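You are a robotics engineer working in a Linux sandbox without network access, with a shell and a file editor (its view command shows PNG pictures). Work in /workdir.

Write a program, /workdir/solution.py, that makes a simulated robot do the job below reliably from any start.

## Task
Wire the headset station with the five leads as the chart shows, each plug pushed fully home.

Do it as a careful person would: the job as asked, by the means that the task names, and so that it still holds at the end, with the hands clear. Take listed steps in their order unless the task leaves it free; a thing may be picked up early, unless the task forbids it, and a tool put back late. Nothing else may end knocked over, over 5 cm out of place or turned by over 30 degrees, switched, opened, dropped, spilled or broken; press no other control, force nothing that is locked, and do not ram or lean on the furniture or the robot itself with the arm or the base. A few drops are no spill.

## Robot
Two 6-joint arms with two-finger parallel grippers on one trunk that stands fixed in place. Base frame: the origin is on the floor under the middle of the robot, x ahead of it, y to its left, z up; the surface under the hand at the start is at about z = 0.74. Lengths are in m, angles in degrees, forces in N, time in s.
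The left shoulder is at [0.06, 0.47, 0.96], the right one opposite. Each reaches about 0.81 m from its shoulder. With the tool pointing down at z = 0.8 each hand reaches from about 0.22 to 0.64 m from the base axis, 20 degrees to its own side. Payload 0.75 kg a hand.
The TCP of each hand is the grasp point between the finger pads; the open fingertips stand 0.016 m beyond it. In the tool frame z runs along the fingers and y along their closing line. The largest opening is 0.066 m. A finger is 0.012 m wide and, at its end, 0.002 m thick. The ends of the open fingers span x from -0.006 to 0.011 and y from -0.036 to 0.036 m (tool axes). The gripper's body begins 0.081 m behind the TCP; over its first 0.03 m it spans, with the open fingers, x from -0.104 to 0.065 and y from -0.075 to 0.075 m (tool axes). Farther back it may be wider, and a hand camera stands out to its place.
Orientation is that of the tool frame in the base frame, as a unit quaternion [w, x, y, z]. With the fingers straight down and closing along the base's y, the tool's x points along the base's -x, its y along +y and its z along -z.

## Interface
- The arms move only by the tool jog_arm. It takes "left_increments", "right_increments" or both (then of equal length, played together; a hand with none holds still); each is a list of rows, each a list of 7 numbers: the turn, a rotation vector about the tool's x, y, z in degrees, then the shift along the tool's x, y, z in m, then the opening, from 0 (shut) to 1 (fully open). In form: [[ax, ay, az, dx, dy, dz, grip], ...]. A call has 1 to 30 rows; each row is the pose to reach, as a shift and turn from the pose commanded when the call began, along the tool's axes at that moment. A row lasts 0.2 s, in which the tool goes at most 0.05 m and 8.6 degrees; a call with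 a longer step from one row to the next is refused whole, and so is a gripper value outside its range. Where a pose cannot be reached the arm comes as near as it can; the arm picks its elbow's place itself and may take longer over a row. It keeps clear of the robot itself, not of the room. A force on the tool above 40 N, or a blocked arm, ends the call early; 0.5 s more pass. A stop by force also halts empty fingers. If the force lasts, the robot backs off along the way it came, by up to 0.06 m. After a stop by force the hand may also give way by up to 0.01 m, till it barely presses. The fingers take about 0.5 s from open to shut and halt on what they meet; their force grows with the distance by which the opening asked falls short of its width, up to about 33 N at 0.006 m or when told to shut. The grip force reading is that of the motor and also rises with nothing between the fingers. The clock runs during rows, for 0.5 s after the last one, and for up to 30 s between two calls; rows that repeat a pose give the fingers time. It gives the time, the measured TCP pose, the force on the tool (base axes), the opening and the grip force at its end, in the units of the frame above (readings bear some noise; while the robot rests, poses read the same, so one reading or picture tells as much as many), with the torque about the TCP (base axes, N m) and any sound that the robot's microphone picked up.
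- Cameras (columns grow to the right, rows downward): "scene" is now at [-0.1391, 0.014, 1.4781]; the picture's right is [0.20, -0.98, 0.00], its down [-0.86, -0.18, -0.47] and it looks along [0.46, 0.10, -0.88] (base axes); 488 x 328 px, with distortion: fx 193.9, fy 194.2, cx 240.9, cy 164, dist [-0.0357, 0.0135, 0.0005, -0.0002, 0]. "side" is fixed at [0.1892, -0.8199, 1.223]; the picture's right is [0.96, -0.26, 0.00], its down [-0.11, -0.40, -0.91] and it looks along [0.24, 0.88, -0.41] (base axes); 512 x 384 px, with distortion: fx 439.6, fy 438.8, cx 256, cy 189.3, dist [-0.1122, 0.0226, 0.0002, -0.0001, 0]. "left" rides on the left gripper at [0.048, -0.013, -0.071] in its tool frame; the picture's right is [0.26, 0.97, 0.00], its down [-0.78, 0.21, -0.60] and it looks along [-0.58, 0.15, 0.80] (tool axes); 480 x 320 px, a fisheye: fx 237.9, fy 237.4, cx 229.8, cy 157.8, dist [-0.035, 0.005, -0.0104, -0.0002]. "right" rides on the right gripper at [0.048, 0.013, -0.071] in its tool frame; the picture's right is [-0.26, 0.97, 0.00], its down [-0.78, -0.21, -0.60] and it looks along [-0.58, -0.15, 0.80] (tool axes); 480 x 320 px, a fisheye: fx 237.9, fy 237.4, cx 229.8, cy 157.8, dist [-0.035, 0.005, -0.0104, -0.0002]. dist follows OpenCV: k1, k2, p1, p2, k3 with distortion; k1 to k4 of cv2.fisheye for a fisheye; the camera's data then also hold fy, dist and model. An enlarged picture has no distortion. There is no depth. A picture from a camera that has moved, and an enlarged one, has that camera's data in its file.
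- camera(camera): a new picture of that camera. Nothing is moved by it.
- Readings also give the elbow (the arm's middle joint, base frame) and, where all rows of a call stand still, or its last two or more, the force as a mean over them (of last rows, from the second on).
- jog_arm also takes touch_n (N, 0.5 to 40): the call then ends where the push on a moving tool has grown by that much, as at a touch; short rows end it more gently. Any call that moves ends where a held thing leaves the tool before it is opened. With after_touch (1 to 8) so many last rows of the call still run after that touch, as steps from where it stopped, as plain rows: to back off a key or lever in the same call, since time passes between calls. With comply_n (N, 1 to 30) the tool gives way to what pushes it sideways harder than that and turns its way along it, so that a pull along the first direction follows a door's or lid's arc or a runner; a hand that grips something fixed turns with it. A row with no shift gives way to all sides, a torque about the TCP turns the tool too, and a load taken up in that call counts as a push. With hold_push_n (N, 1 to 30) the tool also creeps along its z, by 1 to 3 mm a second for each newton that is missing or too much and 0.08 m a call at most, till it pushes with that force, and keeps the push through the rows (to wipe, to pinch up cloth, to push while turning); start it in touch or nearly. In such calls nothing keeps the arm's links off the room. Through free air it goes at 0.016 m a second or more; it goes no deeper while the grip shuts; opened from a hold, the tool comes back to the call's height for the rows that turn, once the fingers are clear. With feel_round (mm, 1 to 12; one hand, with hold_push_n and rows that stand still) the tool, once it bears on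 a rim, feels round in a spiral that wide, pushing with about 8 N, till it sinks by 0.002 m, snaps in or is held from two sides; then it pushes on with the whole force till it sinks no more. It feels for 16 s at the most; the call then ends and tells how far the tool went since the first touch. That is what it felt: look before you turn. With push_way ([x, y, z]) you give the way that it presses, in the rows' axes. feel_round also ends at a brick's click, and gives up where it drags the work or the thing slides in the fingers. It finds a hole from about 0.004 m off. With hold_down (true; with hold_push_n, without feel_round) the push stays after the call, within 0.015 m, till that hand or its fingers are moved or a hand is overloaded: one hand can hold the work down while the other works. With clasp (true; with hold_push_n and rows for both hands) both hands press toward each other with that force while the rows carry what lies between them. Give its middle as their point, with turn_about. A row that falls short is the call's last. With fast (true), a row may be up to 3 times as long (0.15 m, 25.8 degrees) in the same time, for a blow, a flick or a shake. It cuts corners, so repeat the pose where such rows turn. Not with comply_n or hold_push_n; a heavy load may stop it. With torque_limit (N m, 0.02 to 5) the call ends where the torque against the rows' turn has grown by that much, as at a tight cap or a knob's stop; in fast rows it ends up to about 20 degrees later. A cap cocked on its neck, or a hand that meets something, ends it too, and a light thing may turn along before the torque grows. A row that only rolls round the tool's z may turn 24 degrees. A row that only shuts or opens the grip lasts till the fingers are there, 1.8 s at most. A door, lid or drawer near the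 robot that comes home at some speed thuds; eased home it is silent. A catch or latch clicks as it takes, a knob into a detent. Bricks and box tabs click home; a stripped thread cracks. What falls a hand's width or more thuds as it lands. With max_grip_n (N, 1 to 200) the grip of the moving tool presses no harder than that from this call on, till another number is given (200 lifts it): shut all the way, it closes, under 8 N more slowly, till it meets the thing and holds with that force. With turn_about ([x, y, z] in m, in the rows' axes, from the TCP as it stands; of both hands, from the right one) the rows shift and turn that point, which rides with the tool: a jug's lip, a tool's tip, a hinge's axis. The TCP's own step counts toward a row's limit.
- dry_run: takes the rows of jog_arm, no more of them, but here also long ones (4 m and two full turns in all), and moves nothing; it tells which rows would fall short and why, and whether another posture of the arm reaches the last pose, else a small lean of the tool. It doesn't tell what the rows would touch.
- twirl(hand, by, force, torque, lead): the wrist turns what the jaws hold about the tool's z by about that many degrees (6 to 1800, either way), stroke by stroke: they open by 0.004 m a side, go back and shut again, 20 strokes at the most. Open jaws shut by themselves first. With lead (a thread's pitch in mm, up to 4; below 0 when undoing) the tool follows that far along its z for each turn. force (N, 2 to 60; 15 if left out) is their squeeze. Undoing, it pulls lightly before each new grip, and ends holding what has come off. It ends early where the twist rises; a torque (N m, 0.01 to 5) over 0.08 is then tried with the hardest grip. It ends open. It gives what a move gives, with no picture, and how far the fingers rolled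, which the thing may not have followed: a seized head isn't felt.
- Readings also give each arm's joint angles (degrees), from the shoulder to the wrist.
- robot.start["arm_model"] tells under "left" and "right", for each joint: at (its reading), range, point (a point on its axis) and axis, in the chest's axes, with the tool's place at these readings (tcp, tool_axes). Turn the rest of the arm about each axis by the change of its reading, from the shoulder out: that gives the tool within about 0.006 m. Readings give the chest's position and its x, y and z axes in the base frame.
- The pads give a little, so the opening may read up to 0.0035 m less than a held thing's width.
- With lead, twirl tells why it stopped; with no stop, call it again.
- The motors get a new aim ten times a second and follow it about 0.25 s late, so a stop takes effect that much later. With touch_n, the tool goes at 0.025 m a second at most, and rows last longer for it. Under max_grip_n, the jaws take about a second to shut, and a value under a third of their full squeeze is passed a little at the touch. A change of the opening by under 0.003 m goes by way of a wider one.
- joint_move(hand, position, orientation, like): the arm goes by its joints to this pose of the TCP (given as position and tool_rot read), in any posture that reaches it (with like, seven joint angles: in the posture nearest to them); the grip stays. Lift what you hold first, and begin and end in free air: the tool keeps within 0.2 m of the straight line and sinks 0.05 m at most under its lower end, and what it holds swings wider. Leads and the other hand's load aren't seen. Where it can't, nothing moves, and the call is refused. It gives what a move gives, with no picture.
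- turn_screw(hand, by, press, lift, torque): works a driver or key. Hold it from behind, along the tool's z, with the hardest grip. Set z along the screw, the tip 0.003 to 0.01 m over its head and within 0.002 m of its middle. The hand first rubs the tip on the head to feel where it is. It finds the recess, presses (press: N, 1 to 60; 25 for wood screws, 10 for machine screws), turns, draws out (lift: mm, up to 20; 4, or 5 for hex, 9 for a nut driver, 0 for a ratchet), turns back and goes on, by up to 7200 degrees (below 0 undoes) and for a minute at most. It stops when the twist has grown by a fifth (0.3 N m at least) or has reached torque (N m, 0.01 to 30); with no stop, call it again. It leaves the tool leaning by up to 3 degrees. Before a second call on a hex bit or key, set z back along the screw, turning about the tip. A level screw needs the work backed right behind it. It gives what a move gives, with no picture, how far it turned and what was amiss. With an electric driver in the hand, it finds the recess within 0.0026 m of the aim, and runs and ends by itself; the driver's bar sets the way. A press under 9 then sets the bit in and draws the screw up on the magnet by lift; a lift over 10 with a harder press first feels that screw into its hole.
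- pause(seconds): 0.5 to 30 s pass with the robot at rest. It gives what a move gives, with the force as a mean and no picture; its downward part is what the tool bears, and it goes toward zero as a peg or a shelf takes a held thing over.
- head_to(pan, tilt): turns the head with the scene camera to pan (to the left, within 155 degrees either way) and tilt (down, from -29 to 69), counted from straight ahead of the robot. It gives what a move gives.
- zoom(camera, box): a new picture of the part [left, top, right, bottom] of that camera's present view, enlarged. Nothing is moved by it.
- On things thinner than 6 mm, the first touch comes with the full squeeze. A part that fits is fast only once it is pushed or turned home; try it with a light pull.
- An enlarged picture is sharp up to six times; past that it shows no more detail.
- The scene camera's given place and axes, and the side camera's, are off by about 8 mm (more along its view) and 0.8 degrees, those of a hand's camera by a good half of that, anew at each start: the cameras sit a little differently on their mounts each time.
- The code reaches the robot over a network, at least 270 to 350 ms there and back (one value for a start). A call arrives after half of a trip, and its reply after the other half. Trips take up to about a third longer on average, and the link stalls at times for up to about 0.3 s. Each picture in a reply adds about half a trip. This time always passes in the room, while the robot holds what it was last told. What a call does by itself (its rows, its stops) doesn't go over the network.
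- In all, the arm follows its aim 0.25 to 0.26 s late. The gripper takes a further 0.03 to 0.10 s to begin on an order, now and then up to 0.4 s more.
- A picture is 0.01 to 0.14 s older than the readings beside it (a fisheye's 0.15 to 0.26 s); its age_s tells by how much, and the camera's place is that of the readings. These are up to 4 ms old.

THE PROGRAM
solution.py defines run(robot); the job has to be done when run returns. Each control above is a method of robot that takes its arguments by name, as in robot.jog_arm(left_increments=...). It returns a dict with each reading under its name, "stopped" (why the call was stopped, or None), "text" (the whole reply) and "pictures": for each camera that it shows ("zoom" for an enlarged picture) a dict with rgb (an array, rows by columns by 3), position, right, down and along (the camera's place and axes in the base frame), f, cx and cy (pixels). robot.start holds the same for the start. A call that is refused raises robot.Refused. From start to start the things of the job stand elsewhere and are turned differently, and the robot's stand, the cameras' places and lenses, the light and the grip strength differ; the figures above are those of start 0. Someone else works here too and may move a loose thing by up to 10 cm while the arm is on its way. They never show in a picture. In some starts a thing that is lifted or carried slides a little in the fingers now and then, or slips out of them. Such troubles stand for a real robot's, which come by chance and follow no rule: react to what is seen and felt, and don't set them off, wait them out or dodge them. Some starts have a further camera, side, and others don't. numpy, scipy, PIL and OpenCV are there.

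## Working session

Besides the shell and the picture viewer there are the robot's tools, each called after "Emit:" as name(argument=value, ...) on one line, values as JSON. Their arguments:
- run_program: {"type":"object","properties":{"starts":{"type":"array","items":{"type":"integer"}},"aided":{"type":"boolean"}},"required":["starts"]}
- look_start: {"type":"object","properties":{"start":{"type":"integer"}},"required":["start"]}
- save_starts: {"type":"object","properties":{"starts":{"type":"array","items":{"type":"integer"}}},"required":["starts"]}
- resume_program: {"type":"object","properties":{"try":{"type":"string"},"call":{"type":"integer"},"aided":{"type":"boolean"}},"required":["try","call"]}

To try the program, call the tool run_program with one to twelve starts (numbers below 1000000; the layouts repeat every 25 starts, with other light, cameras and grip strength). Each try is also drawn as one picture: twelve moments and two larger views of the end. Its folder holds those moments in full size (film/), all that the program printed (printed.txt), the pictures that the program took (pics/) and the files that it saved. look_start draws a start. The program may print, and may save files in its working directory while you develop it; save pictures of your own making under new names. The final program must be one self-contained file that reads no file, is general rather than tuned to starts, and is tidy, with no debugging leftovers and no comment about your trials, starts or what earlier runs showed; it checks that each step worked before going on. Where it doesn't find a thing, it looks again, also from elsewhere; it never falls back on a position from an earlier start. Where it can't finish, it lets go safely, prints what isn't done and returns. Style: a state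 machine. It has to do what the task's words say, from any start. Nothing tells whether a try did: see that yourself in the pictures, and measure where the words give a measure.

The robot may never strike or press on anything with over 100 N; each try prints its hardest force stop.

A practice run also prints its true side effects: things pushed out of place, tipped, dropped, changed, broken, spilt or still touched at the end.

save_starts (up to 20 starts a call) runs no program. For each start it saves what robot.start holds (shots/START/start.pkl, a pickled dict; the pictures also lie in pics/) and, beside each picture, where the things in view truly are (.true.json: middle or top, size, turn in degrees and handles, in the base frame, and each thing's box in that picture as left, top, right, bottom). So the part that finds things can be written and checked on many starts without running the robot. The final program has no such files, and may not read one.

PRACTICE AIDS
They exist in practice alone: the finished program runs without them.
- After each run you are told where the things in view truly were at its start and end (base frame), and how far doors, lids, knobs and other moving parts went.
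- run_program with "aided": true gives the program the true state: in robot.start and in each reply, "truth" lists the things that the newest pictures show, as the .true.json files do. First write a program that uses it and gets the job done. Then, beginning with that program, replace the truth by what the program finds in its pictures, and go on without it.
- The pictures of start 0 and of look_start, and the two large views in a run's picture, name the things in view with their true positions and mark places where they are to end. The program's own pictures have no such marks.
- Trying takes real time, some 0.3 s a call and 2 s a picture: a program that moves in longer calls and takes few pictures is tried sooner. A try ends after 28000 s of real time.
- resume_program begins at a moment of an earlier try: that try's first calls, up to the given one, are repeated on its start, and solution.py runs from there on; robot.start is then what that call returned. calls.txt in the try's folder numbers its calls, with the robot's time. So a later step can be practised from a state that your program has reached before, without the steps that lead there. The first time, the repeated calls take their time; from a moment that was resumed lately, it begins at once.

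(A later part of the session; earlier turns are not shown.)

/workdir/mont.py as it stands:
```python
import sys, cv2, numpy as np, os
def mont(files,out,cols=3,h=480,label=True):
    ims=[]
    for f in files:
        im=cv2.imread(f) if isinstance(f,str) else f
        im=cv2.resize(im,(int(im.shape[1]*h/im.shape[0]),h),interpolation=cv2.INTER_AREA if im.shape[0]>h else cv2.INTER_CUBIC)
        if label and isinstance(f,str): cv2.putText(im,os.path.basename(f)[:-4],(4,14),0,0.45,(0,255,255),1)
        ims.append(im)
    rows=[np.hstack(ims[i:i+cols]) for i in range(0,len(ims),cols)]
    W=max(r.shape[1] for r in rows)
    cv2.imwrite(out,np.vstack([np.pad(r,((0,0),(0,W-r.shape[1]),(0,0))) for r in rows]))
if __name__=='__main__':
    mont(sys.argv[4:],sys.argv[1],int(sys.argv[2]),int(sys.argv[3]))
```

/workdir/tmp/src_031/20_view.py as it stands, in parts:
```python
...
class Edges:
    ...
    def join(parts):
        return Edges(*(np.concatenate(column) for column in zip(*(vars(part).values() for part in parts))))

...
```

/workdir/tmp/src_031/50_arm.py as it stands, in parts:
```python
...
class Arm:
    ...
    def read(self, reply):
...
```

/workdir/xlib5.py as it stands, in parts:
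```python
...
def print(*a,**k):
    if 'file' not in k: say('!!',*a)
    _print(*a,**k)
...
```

```bash
cd /workdir; python3 summ.py 031 | cut -c1-200 | sed -n 120,240p; awk '/^\[37[0-9] /,/^\[47[0-9] /' runs/031_start52/out.txt | grep -v "     face\|  loose\|order" | cut -c1-220 | head -150
```

```text
240: black mini VIDEO l 21 0.55 0.51 spot [390 -70] lying [446 145 744] 3 | down
258: black link VIDEO l 21 0.55 -0.50 lying [384 257 741] 49 | p OK
284: black mini VIDEO r 21 0.55 -0.45 lying [380 -76 743] -46 | p OK
311: red psu DC r 9 0.55 1.15 spot [330 80] lying [ 424 -333 748] 18 | down
329: red psu DC l 18 0.55 -0.37 lying [336 84 745] 50 | p OK
355: red link DC l 21 0.55 -0.13 lying [321 95 743] -108 | p OK
380: blue mini USB l 6 0.55 1.04 spot [360 -40] lying [417 441 741] -22 | down
399: blue link USB l 15 0.55 -0.22 lying [294 233 743] 82 | p OK
426: blue mini USB r 15 0.75 0.50 lying [360 -80 742] -76 | p OK g#119:0.96:0.2 g#120:0.96:-0.6 g#121:0.90:-0.5 g#122:0.96:0.4 g#123:0.88:-0.1 g#124:0.96:-0.5 g#125:0.95:-0.2 g#126:0.77:0.1 g#127:0.95
END 469 1220.8 1069.7210416793823
== runs/031_start77
30: red psu DC r 21 0.75 1.73 spot [ 492 -232] lying [ 527 -314 747] -35 | down
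45: yellow router LAN r 15 0.55 0.03 spot [ 496 -264] lying [ 478 -185 748] 18 | down
60: red psu DC r 15 0.55 0.56 spot [ 486 -295] lying [ 494 -233 748] -0 | down
75: white charger INPUT l 27 0.55 0.86 spot [464 20] lying [449 -39 743] -20 | down
91: black mini VIDEO l 27 0.55 0.27 spot [472 -14] lying [467 63 742] 4 |
 !! black mini computer VIDEO: the fingers don't get down beside the plug
104: black mini VIDEO l 39 0.36 1.04 spot [471 -11] lying [467 67 737 ] 6 |
 !! black mini computer VIDEO: the plug is no longer to be seen
113: black mini VIDEO l 15 0.75 0.48 spot [470 -17] lying [466 61 747] 5 | down
129: white charger INPUT l 30 0.55 1.05 spot [450 -49] lying [467 23 745] -1 | down
144: red link DC r 9 0.55 0.42 spot [ 465 -490] lying [ 470 -326 746] -19 WAY yellow | down
159: red psu DC r 9 0.55 0.53 spot [ 330 -115] lying [ 490 -286 749 ] 26 WAY yellow | down
174: red link DC r 27 0.55 1.10 spot [ 330 -370] lying [ 397 -375 746] -37 WAY yellow | down
191: yellow router LAN r 15 0.55 -0.31 lying [ 498 -259 747] -6 | p OK
218: yellow mini LAN r 18 0.55 -0.20 lying [ 439 -225 749] 63 | p OK
245: blue mini USB l 24 0.55 0.89 spot [ 360 -100] lying [488 175 744] 13 | down
263: blue mini USB r 21 0.75 0.16 lying [357 -95 743] -58 | p OK
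290: blue link USB r 27 0.55 -0.47 lying [409 73 746] 78 | p OK
316: white charger INPUT l 24 0.55 0.55 lying [458 -45 744] -20 | p OK
344: white psu USB l 21 0.55 -0.42 lying [401 -41 740] -85 | p OK
369: black mini VIDEO r 21 0.55 2.07 lying [466 -8 745 ] -12 |
 !! black mini computer VIDEO: the fingers don't get down beside the plug
384: black mini VIDEO l 33 1.65 1.78 spot [435 -85] lying [471 -12 746] -11 | down
400: black mini VIDEO r 18 0.75 0.31 lying [435 -74 746] -27 | p OK
431: black link VIDEO r 33 0.75 0.46 lying [449 11 737 ] 64 | p OK
455: red psu DC r 9 0.75 1.20 spot [360 50] lying [ 355 -150 748] 36 | down
473: red psu DC l 21 0.55 -0.16 lying [365 46 748] 44 | p OK
501: red link DC r 30 0.55 0.58 lying [ 327 -128 747] -98 | p OK g#142:0.93:0.0 g#143:0.97:-0.3 g#144:0.97:0.0 g#145:0.97:-0.4 g#146:0.82:-0.8 g#147:0.95:0.2 g#148:0.78:-0.3 g#149:0.89:-0.5 g#150:0.94
END 547 1503.8 1340.5041530132294
== runs/031_start98
26: white charger INPUT l 21 0.55 0.88 spot [445 109 ] lying [439 27 742 ] -39 | down
42: black mini VIDEO l 18 0.55 0.12 spot [450 78] lying [408 214 743] 24 | down
58: white charger INPUT l 21 0.55 0.88 spot [433 42] lying [448 115 741] -5 |
 !! white charger INPUT: the fingers don't get down beside the plug
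70: white charger INPUT l 9 1.65 1.28 spot [432 40 ] lying [447 116 739] -5 | down
85: blue link USB l 0 0.55 0.64 spot [420 455] lying [388 343 743 ] -12 WAY white | down
100: blue mini USB l 3 0.55 1.17 spot [420 500] lying [386 290 731] -32 WAY white | down
118: white charger INPUT l 15 0.55 -0.21 lying [437 39 741] -21 | p OK
146: white psu USB l 15 0.55 0.15 lying [359 100 741] -85 | p OK
170: red link DC r 6 0.55 0.34 spot [ 420 -340] lying [ 417 -245 749] 29 WAY yellow | down
185: red psu DC r 6 0.55 0.43 spot [ 420 -385] lying [ 388 -209 749 ] 27 WAY yellow | down
202: yellow router LAN r 15 0.55 -0.40 lying [ 448 -117 749] 37 | p OK
231: yellow mini LAN r 18 0.55 -0.44 lying [417 -79 749] 53 | p OK
256: black mini VIDEO l 21 0.55 0.64 spot [390 -70] lying [445 171 744 ] 14 | down
274: black link VIDEO l 21 0.55 -0.45 lying [385 259 740] 48 | p OK
304: black mini VIDEO r 21 0.75 0.03 lying [380 -71 743] -45 | p x
 !! black mini computer VIDEO: the plug has swivelled in the fingers give_back down
336: black mini VIDEO r 21 0.75 -0.10 lying [ 422 -127 745] -46 | p OK
362: red psu DC r 9 0.55 1.07 spot [330 80] lying [ 424 -332 749] 22 | down
380: red psu DC l 18 0.55 -0.43 lying [336 82 746] 50 | p OK
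407: red link DC l 21 0.55 -0.17 lying [321 94 744] -105 | p OK
432: blue mini USB l 6 0.55 1.29 spot [360 -40] lying [418 442 742] -21 | down
450: blue link USB l 15 0.55 -0.42 lying [294 228 744] 82 | p OK
480: blue mini USB r 15 0.75 0.32 lying [360 -79 743] -80 | p OK g#131:0.96:0.1 g#132:0.95:0.2 g#133:0.96:0.1 g#134:0.96:-0.1 g#135:0.84:0.1 g#136:0.95:0.3 g#137:0.90:0.6 g#138:0.83:0.3 g#139:0.93:1.0
END 522 1379.5 1225.830387353897
[370 t1052 r1004] survey 
[373 t1057 r1008] choose 
[373 t1057 r1015] sight_socket black lead, link unit VIDEO Hold(side='right', tilt=27, back=0.55) cost 0.03 spot None lying [440.1  13.7 745.6] 6
[375 t1069 r1020] sight_plug 
     lying 104 OK HDMI 0.84 [456.9  17.9 746.8   0.    0.   10.3] true black plug d[ 5.8 -0.   1.8] yaw 0 tilt 90 | HDMI:1.00>0.84
[377 t1074 r1026] grasp black lead, link unit VIDEO Hold(side='right', tilt=36, back=0.75) cost -0.10 spot None lying [456.9  17.9 746.8] 10
       move 378 r err [-2.5  0.4 -3.9] [-0.2  0.3 -0.4] F [ 5.  10.7 -3.1] w 47.3
     lying 105 OK HDMI 0.83 [456.4  12.9 746.4   0.    0.    9.3] true black plug d[ 5.2 -4.8  1.4] yaw -1 tilt 90 | HDMI:0.99>0.83
     gaps [[15.5, 0.0], [15.5, 0.0]]
       move 380 r err [-1.7  0.9  0.7] [-0.2  0.3 -0.2] F [-2.4 -3.5 -1.5] w 31.2
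       move 381 r err [-0.7  0.5  0.4] [-0.1 -0.1  0.4] F [2.1 2.8 0. ] w 31.2
[382 t1090 r1035] lift 
[383 t1094 r1038] carry 
[384 t1097 r1041] align 
     held 106 HDMI 0.99 107 d [-0.5  0.3  0.5 -0.4 -1.9  1. ] sg [0.6 0.1 0.3 0.4 0.5 0.4] OK
[388 t1103 r1049] push 
       tip 389 [-2.9 -0.1 -0.5] F [-0.8 -0.7 -1.4]
       tip 391 [-2.5 -0.9 -0.3] F [ 5.9  5.8 -2.9]
       tip 394 [2.8 0.7 0.2] F [ 5.5  8.  -1.5]
       tip 395 [3.3 0.9 0.3] F [-3.6  0.2 -0.7]
   >> 396 jog_arm None ['heard: snap']
       tip 396 [8.9 0.8 0.2] F [-7.6  1.2 -4. ]
[396 t1123 r1067] release 
[399 t1129 r1070] survey 
[402 t1133 r1073] choose 
[402 t1133 r1081] sight_socket black lead, mini computer VIDEO Hold(side='right', tilt=18, back=0.55) cost 0.69 spot None lying [ 454.7 -125.1  745.6] -48
[404 t1145 r1086] sight_plug 
     lying 111 OK HDMI 0.82 [ 465.  -124.4  745.4    5.7   17.3  -36.1] true black plug d[ 3.5 -3.1  0.4] yaw 1 tilt 71 | HDMI:0.77>0.82
[406 t1150 r1095] grasp black lead, mini computer VIDEO Hold(side='right', tilt=18, back=0.55) cost -0.06 spot None lying [ 465.  -124.4  745.4] -36
       move 407 r err [ 0.1 -1.1  0.4] [0.2 0.  0. ] F [-1.5 -1.9 -1.5] w 47.1
     lying 112 OK HDMI 0.75 [ 463.1 -125.7  744.6    6.    18.2  -36.2] true black plug d[ 1.6 -4.5 -0.1] yaw 0 tilt 71 | HDMI:0.82>0.75
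     gaps [[12.3, 0.37], [15.5, 0.0]]
       move 409 r err [-1.2  0.5 -2.2] [ 0.3  0.1 -0.1] F [-2.6 -1.9 -2.8] w 28.1
       move 410 r err [-0.1  1.4  0.6] [-0.1  0.  -0. ] F [ 2.4  1.9 -1.1] w 28.1
!! black lead, mini computer VIDEO: the fingers have not shut on the plug alone
       move 413 r err [2.5 1.2 4.5] [-0.6 -0.3 -0.2] F [6.5 5.5 0.3] w 13.5
[413 t1174 r1119] survey 
[416 t1179 r1123] choose 
[416 t1179 r1130] sight_socket black lead, mini computer VIDEO Hold(side='right', tilt=6, back=0.75) cost 0.77 spot None lying [ 471.  -145.9  745.6] -54
[416 t1179 r1130] sight_plug 
     lying 115 OK HDMI 0.85 [ 483.1 -148.3  745.     0.     0.   -47.9] true black plug d[ 0.1 -4.2 -2. ] yaw 1 tilt 86 | HDMI:0.70>0.85
[418 t1191 r1137] grasp black lead, mini computer VIDEO Hold(side='right', tilt=24, back=0.75) cost 0.01 spot None lying [ 483.1 -148.3  745. ] -48
       move 419 r err [0.1 1.9 0. ] [ 0.  -0.1 -0.4] F [-2.9 -4.1 -0.7] w 46.8
     lying 116 OK HDMI 0.75 [ 482.5 -149.   745.2    0.     0.   -48.3] true black plug d[-0.4 -4.7 -1.8] yaw 1 tilt 86 | HDMI:0.85>0.75
     gaps [[15.5, 0.37], [15.5, 0.0]]
       move 421 r err [2.1 2.9 3.2] [-0.5 -0.1 -0. ] F [ 3.4  3.5 -0.2] w 30.7
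       move 422 r err [1.1 1.8 2.7] [-0.5 -0.   0.3] F [-1.  -1.3  0.9] w 30.9
       move 423 r err [2.3 2.3 4.7] [-0.7 -0.1  0.1] F [-2.3 -3.7  1.9] w 30.9
   >> 424 jog_arm None ['heard: pop']
       move 424 r err [0.4 1.  2. ] [0.  0.3 0.2] F [-8.  -7.2 -0.6] w 30.7
[425 t1211 r1164] lift 
[426 t1214 r1170] carry 
[427 t1219 r1179] align 
     held 117 HDMI 0.85 104 d [ 1.7 -0.3 -0.4 -0.8  1.1 -0.7] sg [0.6 0.1 0.4 0.6 0.7 0.3] OK
[431 t1225 r1189] push 
       tip 432 [-1.5 -1.4  2.2] F [1.  0.4 0.8]
       tip 434 [-2.1 -0.   0.6] F [-1.1 -1.1 -1.9]
       tip 435 [2.2 0.7 0.3] F [-4.  -1.7 -2. ]
       tip 436 [3.1 0.8 0. ] F [-2.4  1.8 -0.1]
       tip 437 [7.5 0.5 0.2] F [-12.4  -3.6  -3.6]
   >> 438 jog_arm None ['heard: snap']
       tip 438 [9.1 0.3 0.4] F [-16.4  -3.9  -4.5]
[438 t1241 r1205] release 
[441 t1247 r1208] survey 
[441 t1247 r1208] inspect 
     gap 119 USB-C 0.96 112 [-0.6 -0.4 -0.3 -0.3 -0.8  9.2] 0.607429460894246
[444 t1255 r1212] inspect 
     gap 120 USB-A 0.95 132 [ 0.8  0.1 -0.6  0.1  1.8  0.2] -0.7665400906166908
[446 t1259 r1215] inspect 
     gap 121 HDMI 0.84 149 [-0.6 -0.4 -0.4 -0.1  1.   6. ] 0.5679950941113454
[449 t1268 r1219] inspect 
!! blue lead, link unit USB: the plug has come out of its socket
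[453 t1274 r1223] inspect 
     gap 124 USB-A 0.93 153 [-0.7 -0.2 -0.5 -0.5  0.9  5.1] 0.7120186202480144
[455 t1277 r1225] inspect 
     gap 125 HDMI 0.89 163 [ 0.7  0.2  0.7 -0.3 -0.4 -0.4] -0.7018002463125006
[457 t1280 r1227] inspect 
     gap 126 RJ45 0.93 137 [-0.7  0.   0.5  0.6 -0.5  0.2] 0.7105102488419446
[459 t1283 r1230] inspect 
     gap 127 RJ45 0.93 133 [ 0.  -0.3 -0.8 -0.3  1.8 -0.7] -0.04119474867418649
[461 t1286 r1232] inspect 
[461 t1286 r1232] survey 
[464 t1291 r1235] choose 
[464 t1291 r1238] sight_socket blue lead, link unit USB Hold(side='right', tilt=33, back=0.75) cost 1.63 spot None lying [ 502.6 -260.   744.9] -24
[466 t1300 r1241] sight_plug 
     lying 131 OK USB-A 0.73 [ 521.  -257.1  745.1    0.     0.   -19.4] true blue plug d[ 7.9 -0.8  0.1] yaw -0 tilt 90 | USB-A:0.70>0.73
[468 t1305 r1248] grasp blue lead, link unit USB Hold(side='right', tilt=27, back=0.75) cost 0.61 spot None lying [ 521.  -257.1  745.1] -19
       move 469 r err [-1.3 -0.8  0.1] [0.2 0.1 0.2] F [ 0.9 -0.3 -0.6] w 43.9
     lying 132 OK USB-A 0.92 [ 515.7 -262.   744.7    0.     0.   -20. ] true blue plug d[ 2.6 -5.5 -0.3] yaw -1 tilt 90 | USB-A:0.93>0.92
     gaps [[14.0, 0.0], [14.0, 0.0]]
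       move 471 r err [1.4 0.4 0.1] [0.1 0.1 0.2] F [ 0.  -0.8  0. ] w 28.1
       move 472 r err [0.5 1.3 0.3] [-0.  -0.  -0.2] F [-0.1  0.8  2.6] w 27.8
[473 t1322 r1263] lift 
```

```bash
cd /workdir; cat tmp/top.py; cat tmp/seq.py; cat tmp/gm.py; ls runs/031_start52/v | grep _s_ | grep -v pkl | head -70
```

```text
# top-down mosaic of a survey pair
import sys; sys.path.insert(0,'/workdir'); sys.path.insert(0,'/workdir/tmp')
from dev import *
def surveys(run):
    fs=sorted(glob.glob(f'/workdir/runs/{run}/v/*_s_survey.pkl')); return list(zip(fs[::2],fs[1::2]))
def top(pair,k=1000,xr=(0.2,0.56),yr=(-0.5,0.55)):
    xs=np.arange(xr[1],xr[0],-1/k); ys=np.arange(yr[1],yr[0],-1/k); P=np.stack([*np.meshgrid(xs,ys,indexing='ij'),np.full((len(xs),len(ys)),TABLE+0.003)],-1)
    out=np.zeros(P.shape,np.uint8); best=np.full(P.shape[:2],1e9)
    for f in pair:
        v=review(f,loads(f)[0][1]); px=v.pixels_of(P); d=np.abs(px[...,0]-v.width/2)
        im=cv2.remap(bgr(v,1.3),px[...,0].astype(np.float32),px[...,1].astype(np.float32),cv2.INTER_CUBIC); m=d<best; out[m]=im[m]; best[m]=d[m]
    return out
def grid(ims,cols,name='/workdir/tmp/m.png'):
    while len(ims)%cols: ims.append(0*ims[0])
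    cv2.imwrite(name,np.vstack([np.hstack(ims[i:i+cols]) for i in range(0,len(ims),cols)]))
def label(im,t): cv2.putText(im,t,(4,16),0,0.6,(0,255,255),2); return im
if __name__=='__main__':
    if sys.argv[1]=='first':
        ims=[]
        for n in map(int,sys.argv[2:]):
            run=sorted(glob.glob(f'/workdir/runs/02[13567]_start{n}'))[-1].split('/')[-1]
            ims.append(label(top(surveys(run)[0],760,yr=(-0.4,0.47)),str(n)))
        grid(ims,3)
    else:
        S=surveys(sys.argv[1]); a,b=map(int,sys.argv[2:4]); yr=tuple(map(float,sys.argv[4:6])) or (-0.45,0.55); k=490/(yr[1]-yr[0])
        grid([label(top(p,k,yr=yr),p[0].split('/')[-1][:3]) for p in S[a:b]],4)
import sys; sys.path.insert(0,'/workdir/tmp')
from top import *
ims=[]
for a in sys.argv[1:]:
    run,y0=a.split(':'); y0=float(y0)
    ims+=[label(top(p,900,yr=(y0-0.18,y0+0.18)),run[4:]+' '+str(i)) for i,p in enumerate(surveys(run))]
grid(ims[:24],6)
import sys,glob,cv2
sys.path.insert(0,'/workdir')
from mont import mont
ims=[]
for a in sys.argv[2:]:
    run,n=a.split(':'); run=run.replace('_','_start')
    f=(glob.glob(f'/workdir/runs/{run}/v/{int(n):03d}_*_o.jpg') or glob.glob(f'/workdir/runs/{run}/v/{int(n):03d}_*.jpg'))[0]
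    im=cv2.imread(f); cv2.putText(im,a,(6,26),0,0.9,(0,255,255),2); ims.append(im)
cols=int(sys.argv[1]); mont(ims,'/workdir/tmp/m.png',cols,1900//cols)
003_s_find_devices.jpg
009_s_survey.jpg
010_s_survey.jpg
013_s_survey.jpg
014_s_survey.jpg
017_s_survey.jpg
018_s_survey.jpg
021_s_survey.jpg
022_s_survey.jpg
025_s_survey.jpg
026_s_survey.jpg
029_s_survey.jpg
030_s_survey.jpg
033_s_survey.jpg
034_s_survey.jpg
037_s_survey.jpg
038_s_survey.jpg
041_s_survey.jpg
042_s_survey.jpg
045_s_survey.jpg
046_s_survey.jpg
052_s_survey.jpg
053_s_survey.jpg
059_s_survey.jpg
060_s_survey.jpg
063_s_survey.jpg
064_s_survey.jpg
070_s_survey.jpg
071_s_survey.jpg
077_s_survey.jpg
078_s_survey.jpg
084_s_survey.jpg
085_s_survey.jpg
091_s_survey.jpg
092_s_survey.jpg
096_s_survey.jpg
097_s_survey.jpg
101_s_survey.jpg
102_s_survey.jpg
108_s_survey.jpg
109_s_survey.jpg
113_s_survey.jpg
114_s_survey.jpg
128_s_survey.jpg
129_s_survey.jpg
146_s_survey.jpg
147_s_survey.jpg
151_s_survey.jpg
152_s_survey.jpg
157_s_survey.jpg
158_s_survey.jpg
161_s_survey.jpg
162_s_survey.jpg
168_s_survey.jpg
169_s_survey.jpg
```

```bash
cd /workdir; export OMP_NUM_THREADS=1; python3 tmp/top.py 031_start52 12 24 -0.35 0.3; cp tmp/m.png tmp/m1.png; python3 tmp/gm.py 4 031_52:094 031_52:095 031_52:111 031_52:112 031_52:115 031_52:116 031_52:131 031_52:132
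```

```text
(no output)
```

View /workdir/tmp/m1.png

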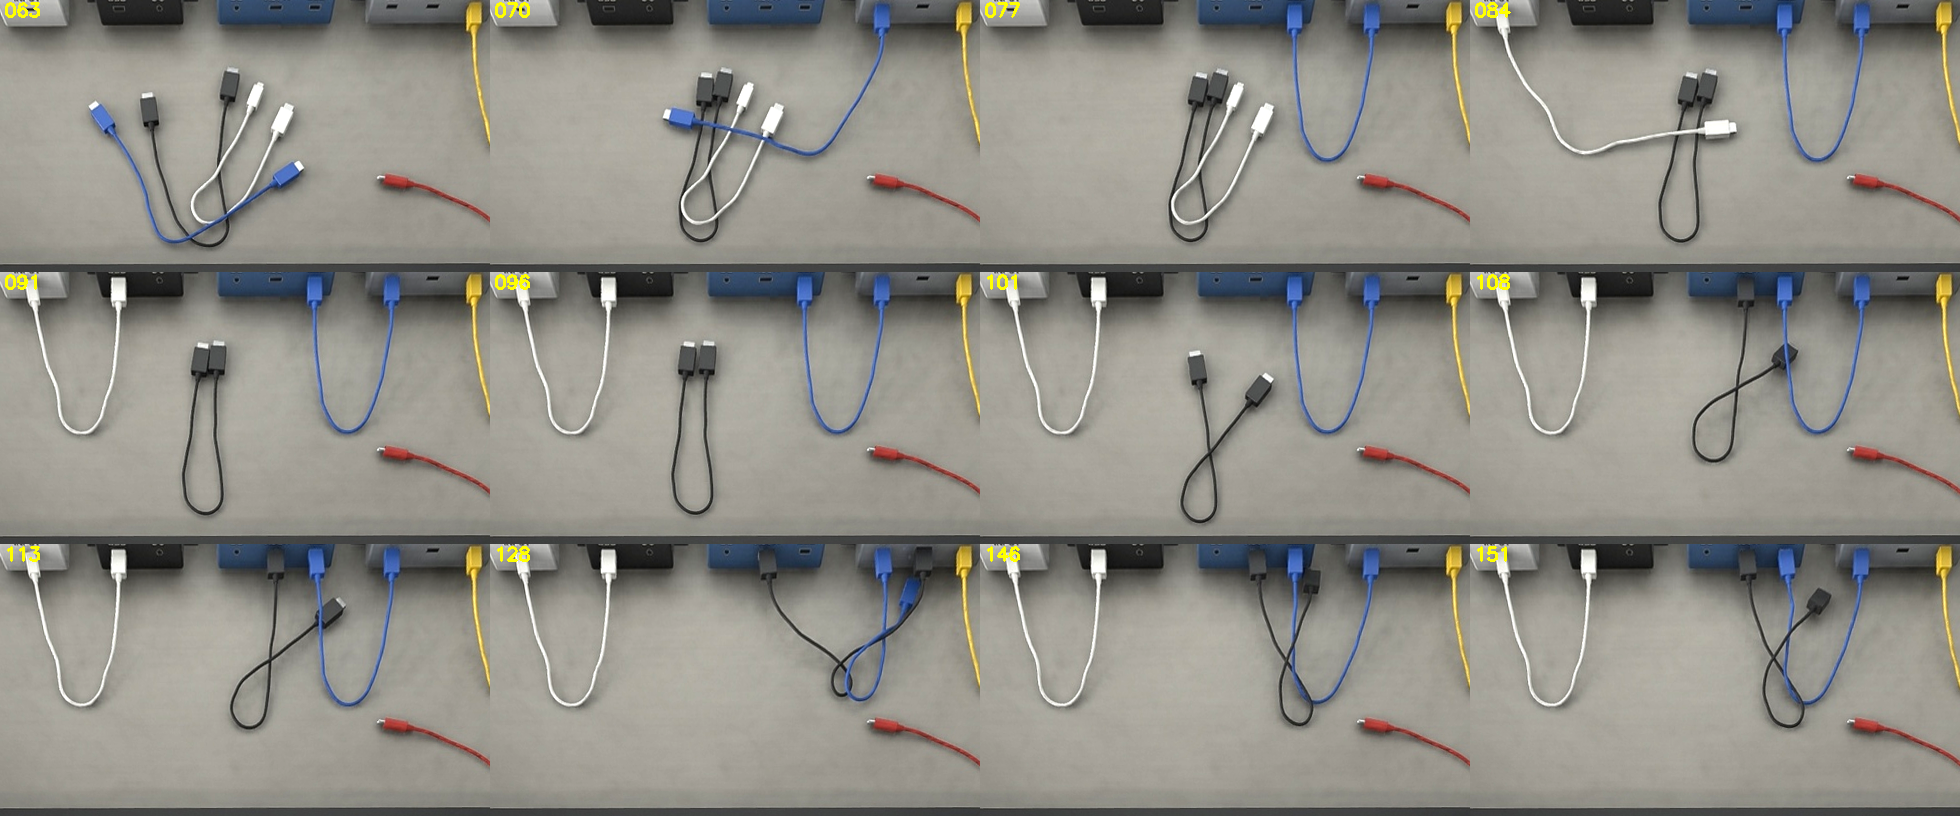

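View /workdir/tmp/m.png

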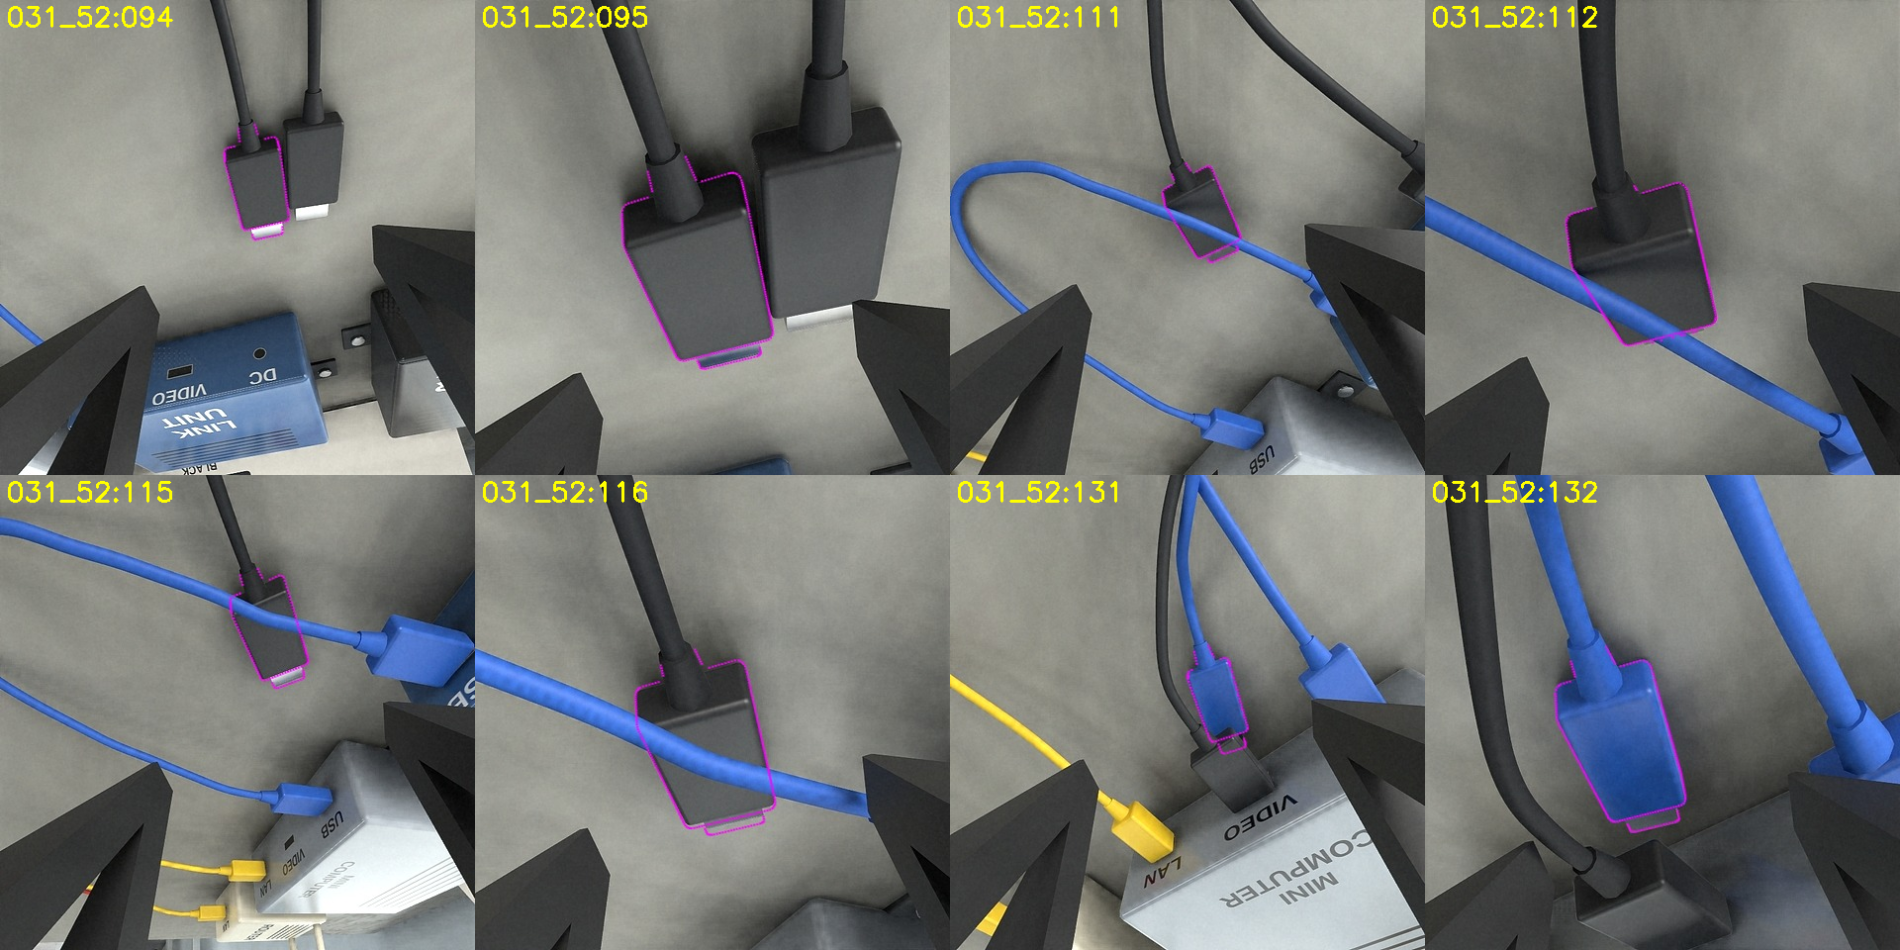

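```bash
cd /workdir; for r in runs/02[1-9]_start* runs/03*_start*; do [ -f $r/out.txt ] && { n=$(grep -c "pop" $r/out.txt); s=$(grep -c '^!!' $r/out.txt); echo -n "$(basename $r | sed s/_start/:/) p$n s$s | "; }; done; echo; grep -h '^!!' runs/02[5-9]_start*/out.txt runs/03*_start*/out.txt | sed 's/.*: //' | sort | uniq -c | sort -rn; cat src/*.py | awk 'length>120' | wc -l;  cat src/*.py | awk 'length>130' | wc -l; ls runs/012_start0/v; ls shots/0 shots/0/pics
```

```text
021:0 p0 s4 | 021:3 p0 s11 | 021:5 p0 s11 | 021:6 p0 s10 | 022:3 p0 s0 | 022:5 p0 s0 | 023:1 p0 s0 | 023:14 p0 s0 | 023:2 p0 s10 | 023:7 p0 s11 | 024:7 p0 s4 | 025:10 p0 s2 | 025:11 p0 s1 | 025:12 p0 s0 | 025:13 p0 s2 | 025:15 p0 s2 | 025:4 p2 s14 | 025:8 p0 s0 | 025:9 p0 s0 | 026:16 p0 s1 | 026:17 p0 s0 | 026:18 p0 s0 | 026:19 p0 s1 | 026:20 p0 s0 | 026:21 p0 s0 | 026:22 p0 s0 | 026:23 p1 s3 | 027:0 p0 s0 | 027:2 p2 s15 | 027:23 p2 s14 | 027:24 p0 s0 | 027:4 p0 s6 | 027:48 p1 s14 | 027:7 p0 s3 | 027:73 p3 s14 | 029:11 p0 s0 | 029:2 p0 s0 | 029:23 p0 s1 | 029:24 p0 s0 | 030:11 p0 s2 | 030:2 p0 s4 | 030:23 p1 s11 | 030:24 p0 s0 | 030:27 p0 s13 | 030:48 p0 s1 | 031:27 p0 s2 | 031:36 p0 s0 | 031:49 p0 s0 | 031:52 p2 s4 | 031:73 p0 s0 | 031:77 p0 s3 | 031:98 p0 s2 | 
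     28 no such plug where it seemed to lie
     23 the fingers don't get down beside the plug
     18 the plug is no longer to be seen
     18 the fingers have not shut on the plug alone
     13 the plug is to be drawn out by its lead
     10 the plug has swivelled in the fingers
     10 the plug has come out of its socket
      5 no plug to be had in the views so far
      4 the plug can't be reached
      3 the plug doesn't go in
      2 the plug is not fully home
      1 the plug is not in its socket
60
23
001_left_mount.pkl
001_left_mount.png
002_right_mount.pkl
002_right_mount.png
003_scene_wide.pkl
003_scene_wide.png
004_scene_l.pkl
004_scene_l.png
005_scene_r.pkl
005_scene_r.png
006_scene_chart.pkl
006_scene_chart.png
shots/0:
pics
start.pkl

shots/0/pics:
000_left.json
000_left.png
000_left.true.json
000_right.json
000_right.png
000_right.true.json
000_scene.json
000_scene.png
000_scene.true.json
000_side.json
000_side.png
000_side.true.json
```

```bash
cd /workdir; python3 - <<'E'
import cv2,glob,sys
from mont import mont
ims=[cv2.imread(f'runs/012_start{n}/v/006_scene_chart.png') for n in range(12)]
mont(ims,'tmp/m.png',4,300)
print(ims[0].shape)
E
```

```text
(327, 488, 3)
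```

View /workdir/tmp/m.png

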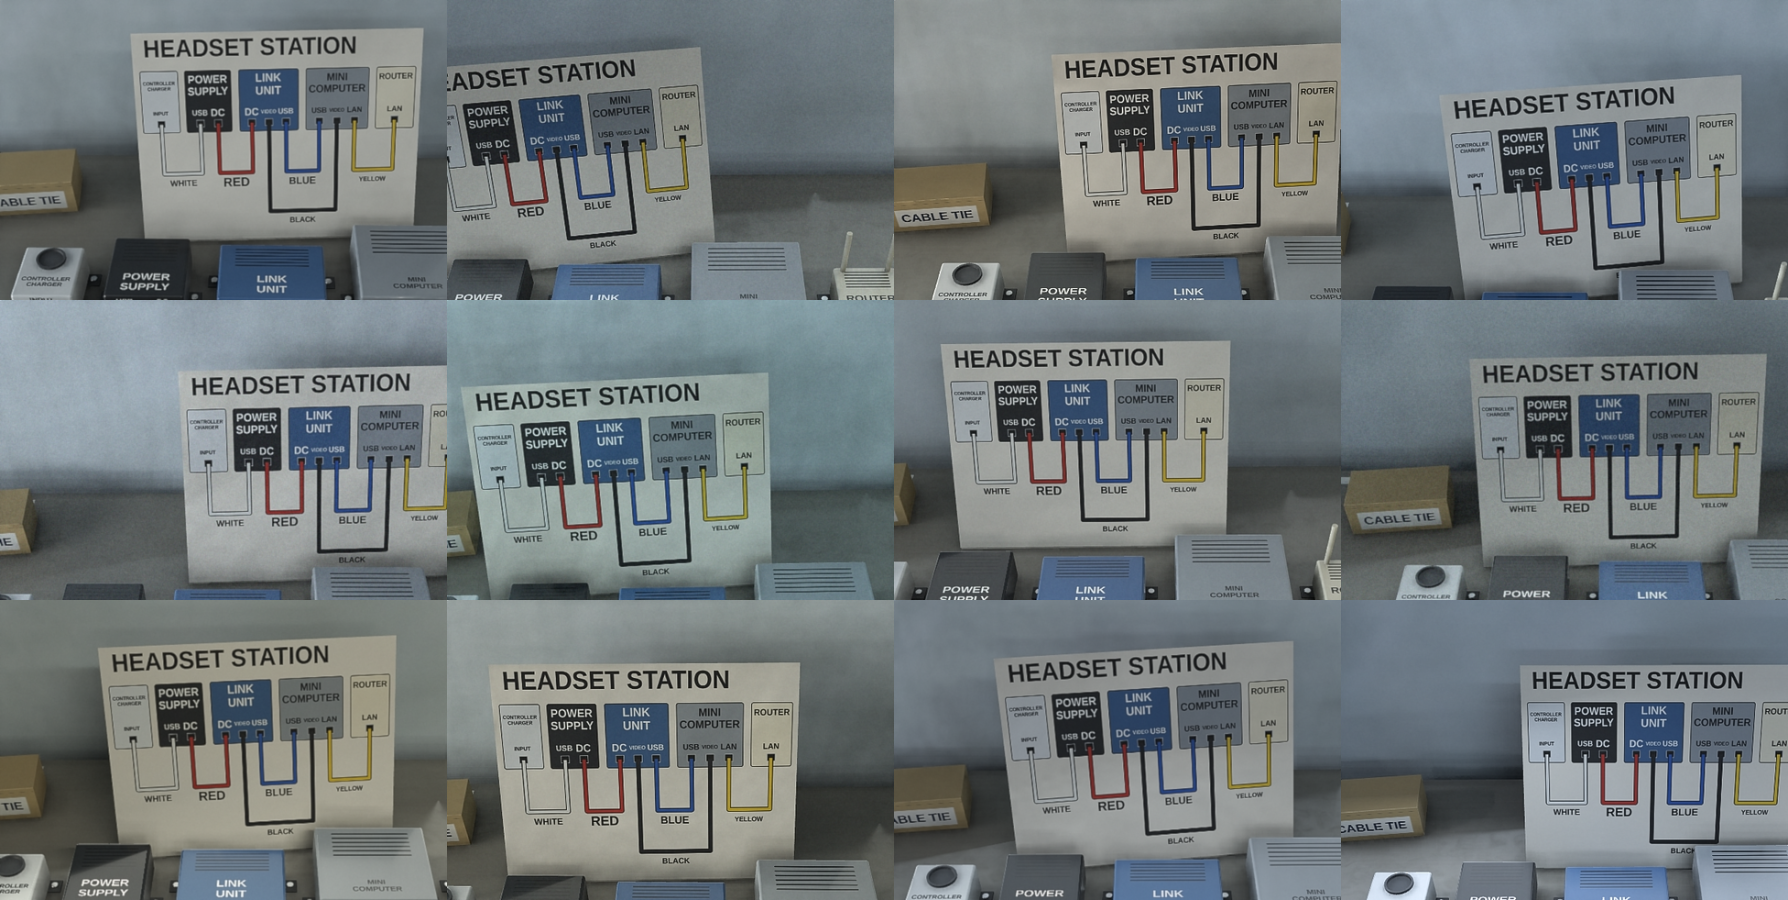

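```bash
cd /workdir; for f in src/*.py; do awk -v f=$f 'length>120 && f!~/glyph/ {print f":"NR": "length}' $f; done | tr '\n' ' '; echo; python3 - <<'E'
import ast,glob,collections
src=''.join(open(f).read() for f in sorted(glob.glob('src/*.py')))
t=ast.parse(src)
glob_names={n.name for n in t.body if isinstance(n,(ast.FunctionDef,ast.ClassDef))}|{x.id for n in t.body if isinstance(n,ast.Assign) for tg in n.targets for x in ast.walk(tg) if isinstance(x,ast.Name)}
for fn in ast.walk(t):
    if isinstance(fn,ast.FunctionDef):
        loc={a.arg for a in fn.args.args}|{x.id for x in ast.walk(fn) if isinstance(x,ast.Name) and isinstance(x.ctx,ast.Store)}
        sh=loc&glob_names
        if sh: print('shadow',fn.name,sh)
        used={x.id for x in ast.walk(fn) if isinstance(x,ast.Name) and isinstance(x.ctx,ast.Load)}
        un={n for n in loc-used if n not in('_','self')}
        if un: print('unused',fn.name,un)
loads=collections.Counter([x.id for x in ast.walk(t) if isinstance(x,ast.Name) and isinstance(x.ctx,ast.Load)]+[x.attr for x in ast.walk(t) if isinstance(x,ast.Attribute) and isinstance(x.ctx,ast.Load)])
print('never used',[n for n in glob_names if not loads[n]])
print('methods',[f.name for c in t.body if isinstance(c,ast.ClassDef) for f in c.body if isinstance(f,ast.FunctionDef) and not loads[f.name] and f.name[0]!='_'])
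print('attrs',{x.attr for x in ast.walk(t) if isinstance(x,ast.Attribute) and isinstance(x.ctx,ast.Store) and not loads[x.attr]})
E
```

```text
src/40_plugs.py:126: 123 src/40_plugs.py:128: 122 src/42_station.py:84: 124 src/45_table.py:7: 129 src/45_table.py:41: 126 src/45_table.py:51: 127 src/45_table.py:62: 126 src/45_table.py:68: 121 src/45_table.py:75: 121 src/45_table.py:101: 124 src/45_table.py:156: 123 src/45_table.py:171: 125 src/45_table.py:172: 136 src/45_table.py:173: 128 src/45_table.py:176: 123 src/45_table.py:178: 126 src/45_table.py:185: 140 src/45_table.py:208: 126 src/45_table.py:209: 135 src/47_leads.py:39: 122 src/47_leads.py:85: 126 src/50_arm.py:67: 122 src/50_arm.py:94: 124 src/55_cameras.py:17: 122 src/60_plan.py:7: 130 src/60_plan.py:73: 133 src/60_plan.py:98: 133 src/60_plan.py:112: 124 src/60_plan.py:143: 138 src/60_plan.py:157: 122 src/60_plan.py:172: 121 src/60_plan.py:178: 124 src/60_plan.py:187: 137 src/60_plan.py:192: 137 src/70_wiring.py:86: 137 src/70_wiring.py:109: 126 src/70_wiring.py:140: 125 src/70_wiring.py:148: 133 src/70_wiring.py:168: 136 src/70_wiring.py:218: 127 src/70_wiring.py:238: 136 src/70_wiring.py:243: 136 src/70_wiring.py:264: 122 src/70_wiring.py:267: 128 src/70_wiring.py:275: 121 src/70_wiring.py:307: 128 src/70_wiring.py:345: 129 src/70_wiring.py:347: 144 src/70_wiring.py:348: 135 src/70_wiring.py:355: 121 src/70_wiring.py:360: 127 src/70_wiring.py:504: 134 src/70_wiring.py:565: 127 
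shadow seek_edges {'line'}
shadow fit_edges {'jacobian'}
shadow plug_probes {'ahead'}
shadow plug_score {'ahead'}
shadow slope {'run'}
never used ['wrapped']
methods []
attrs set()
```

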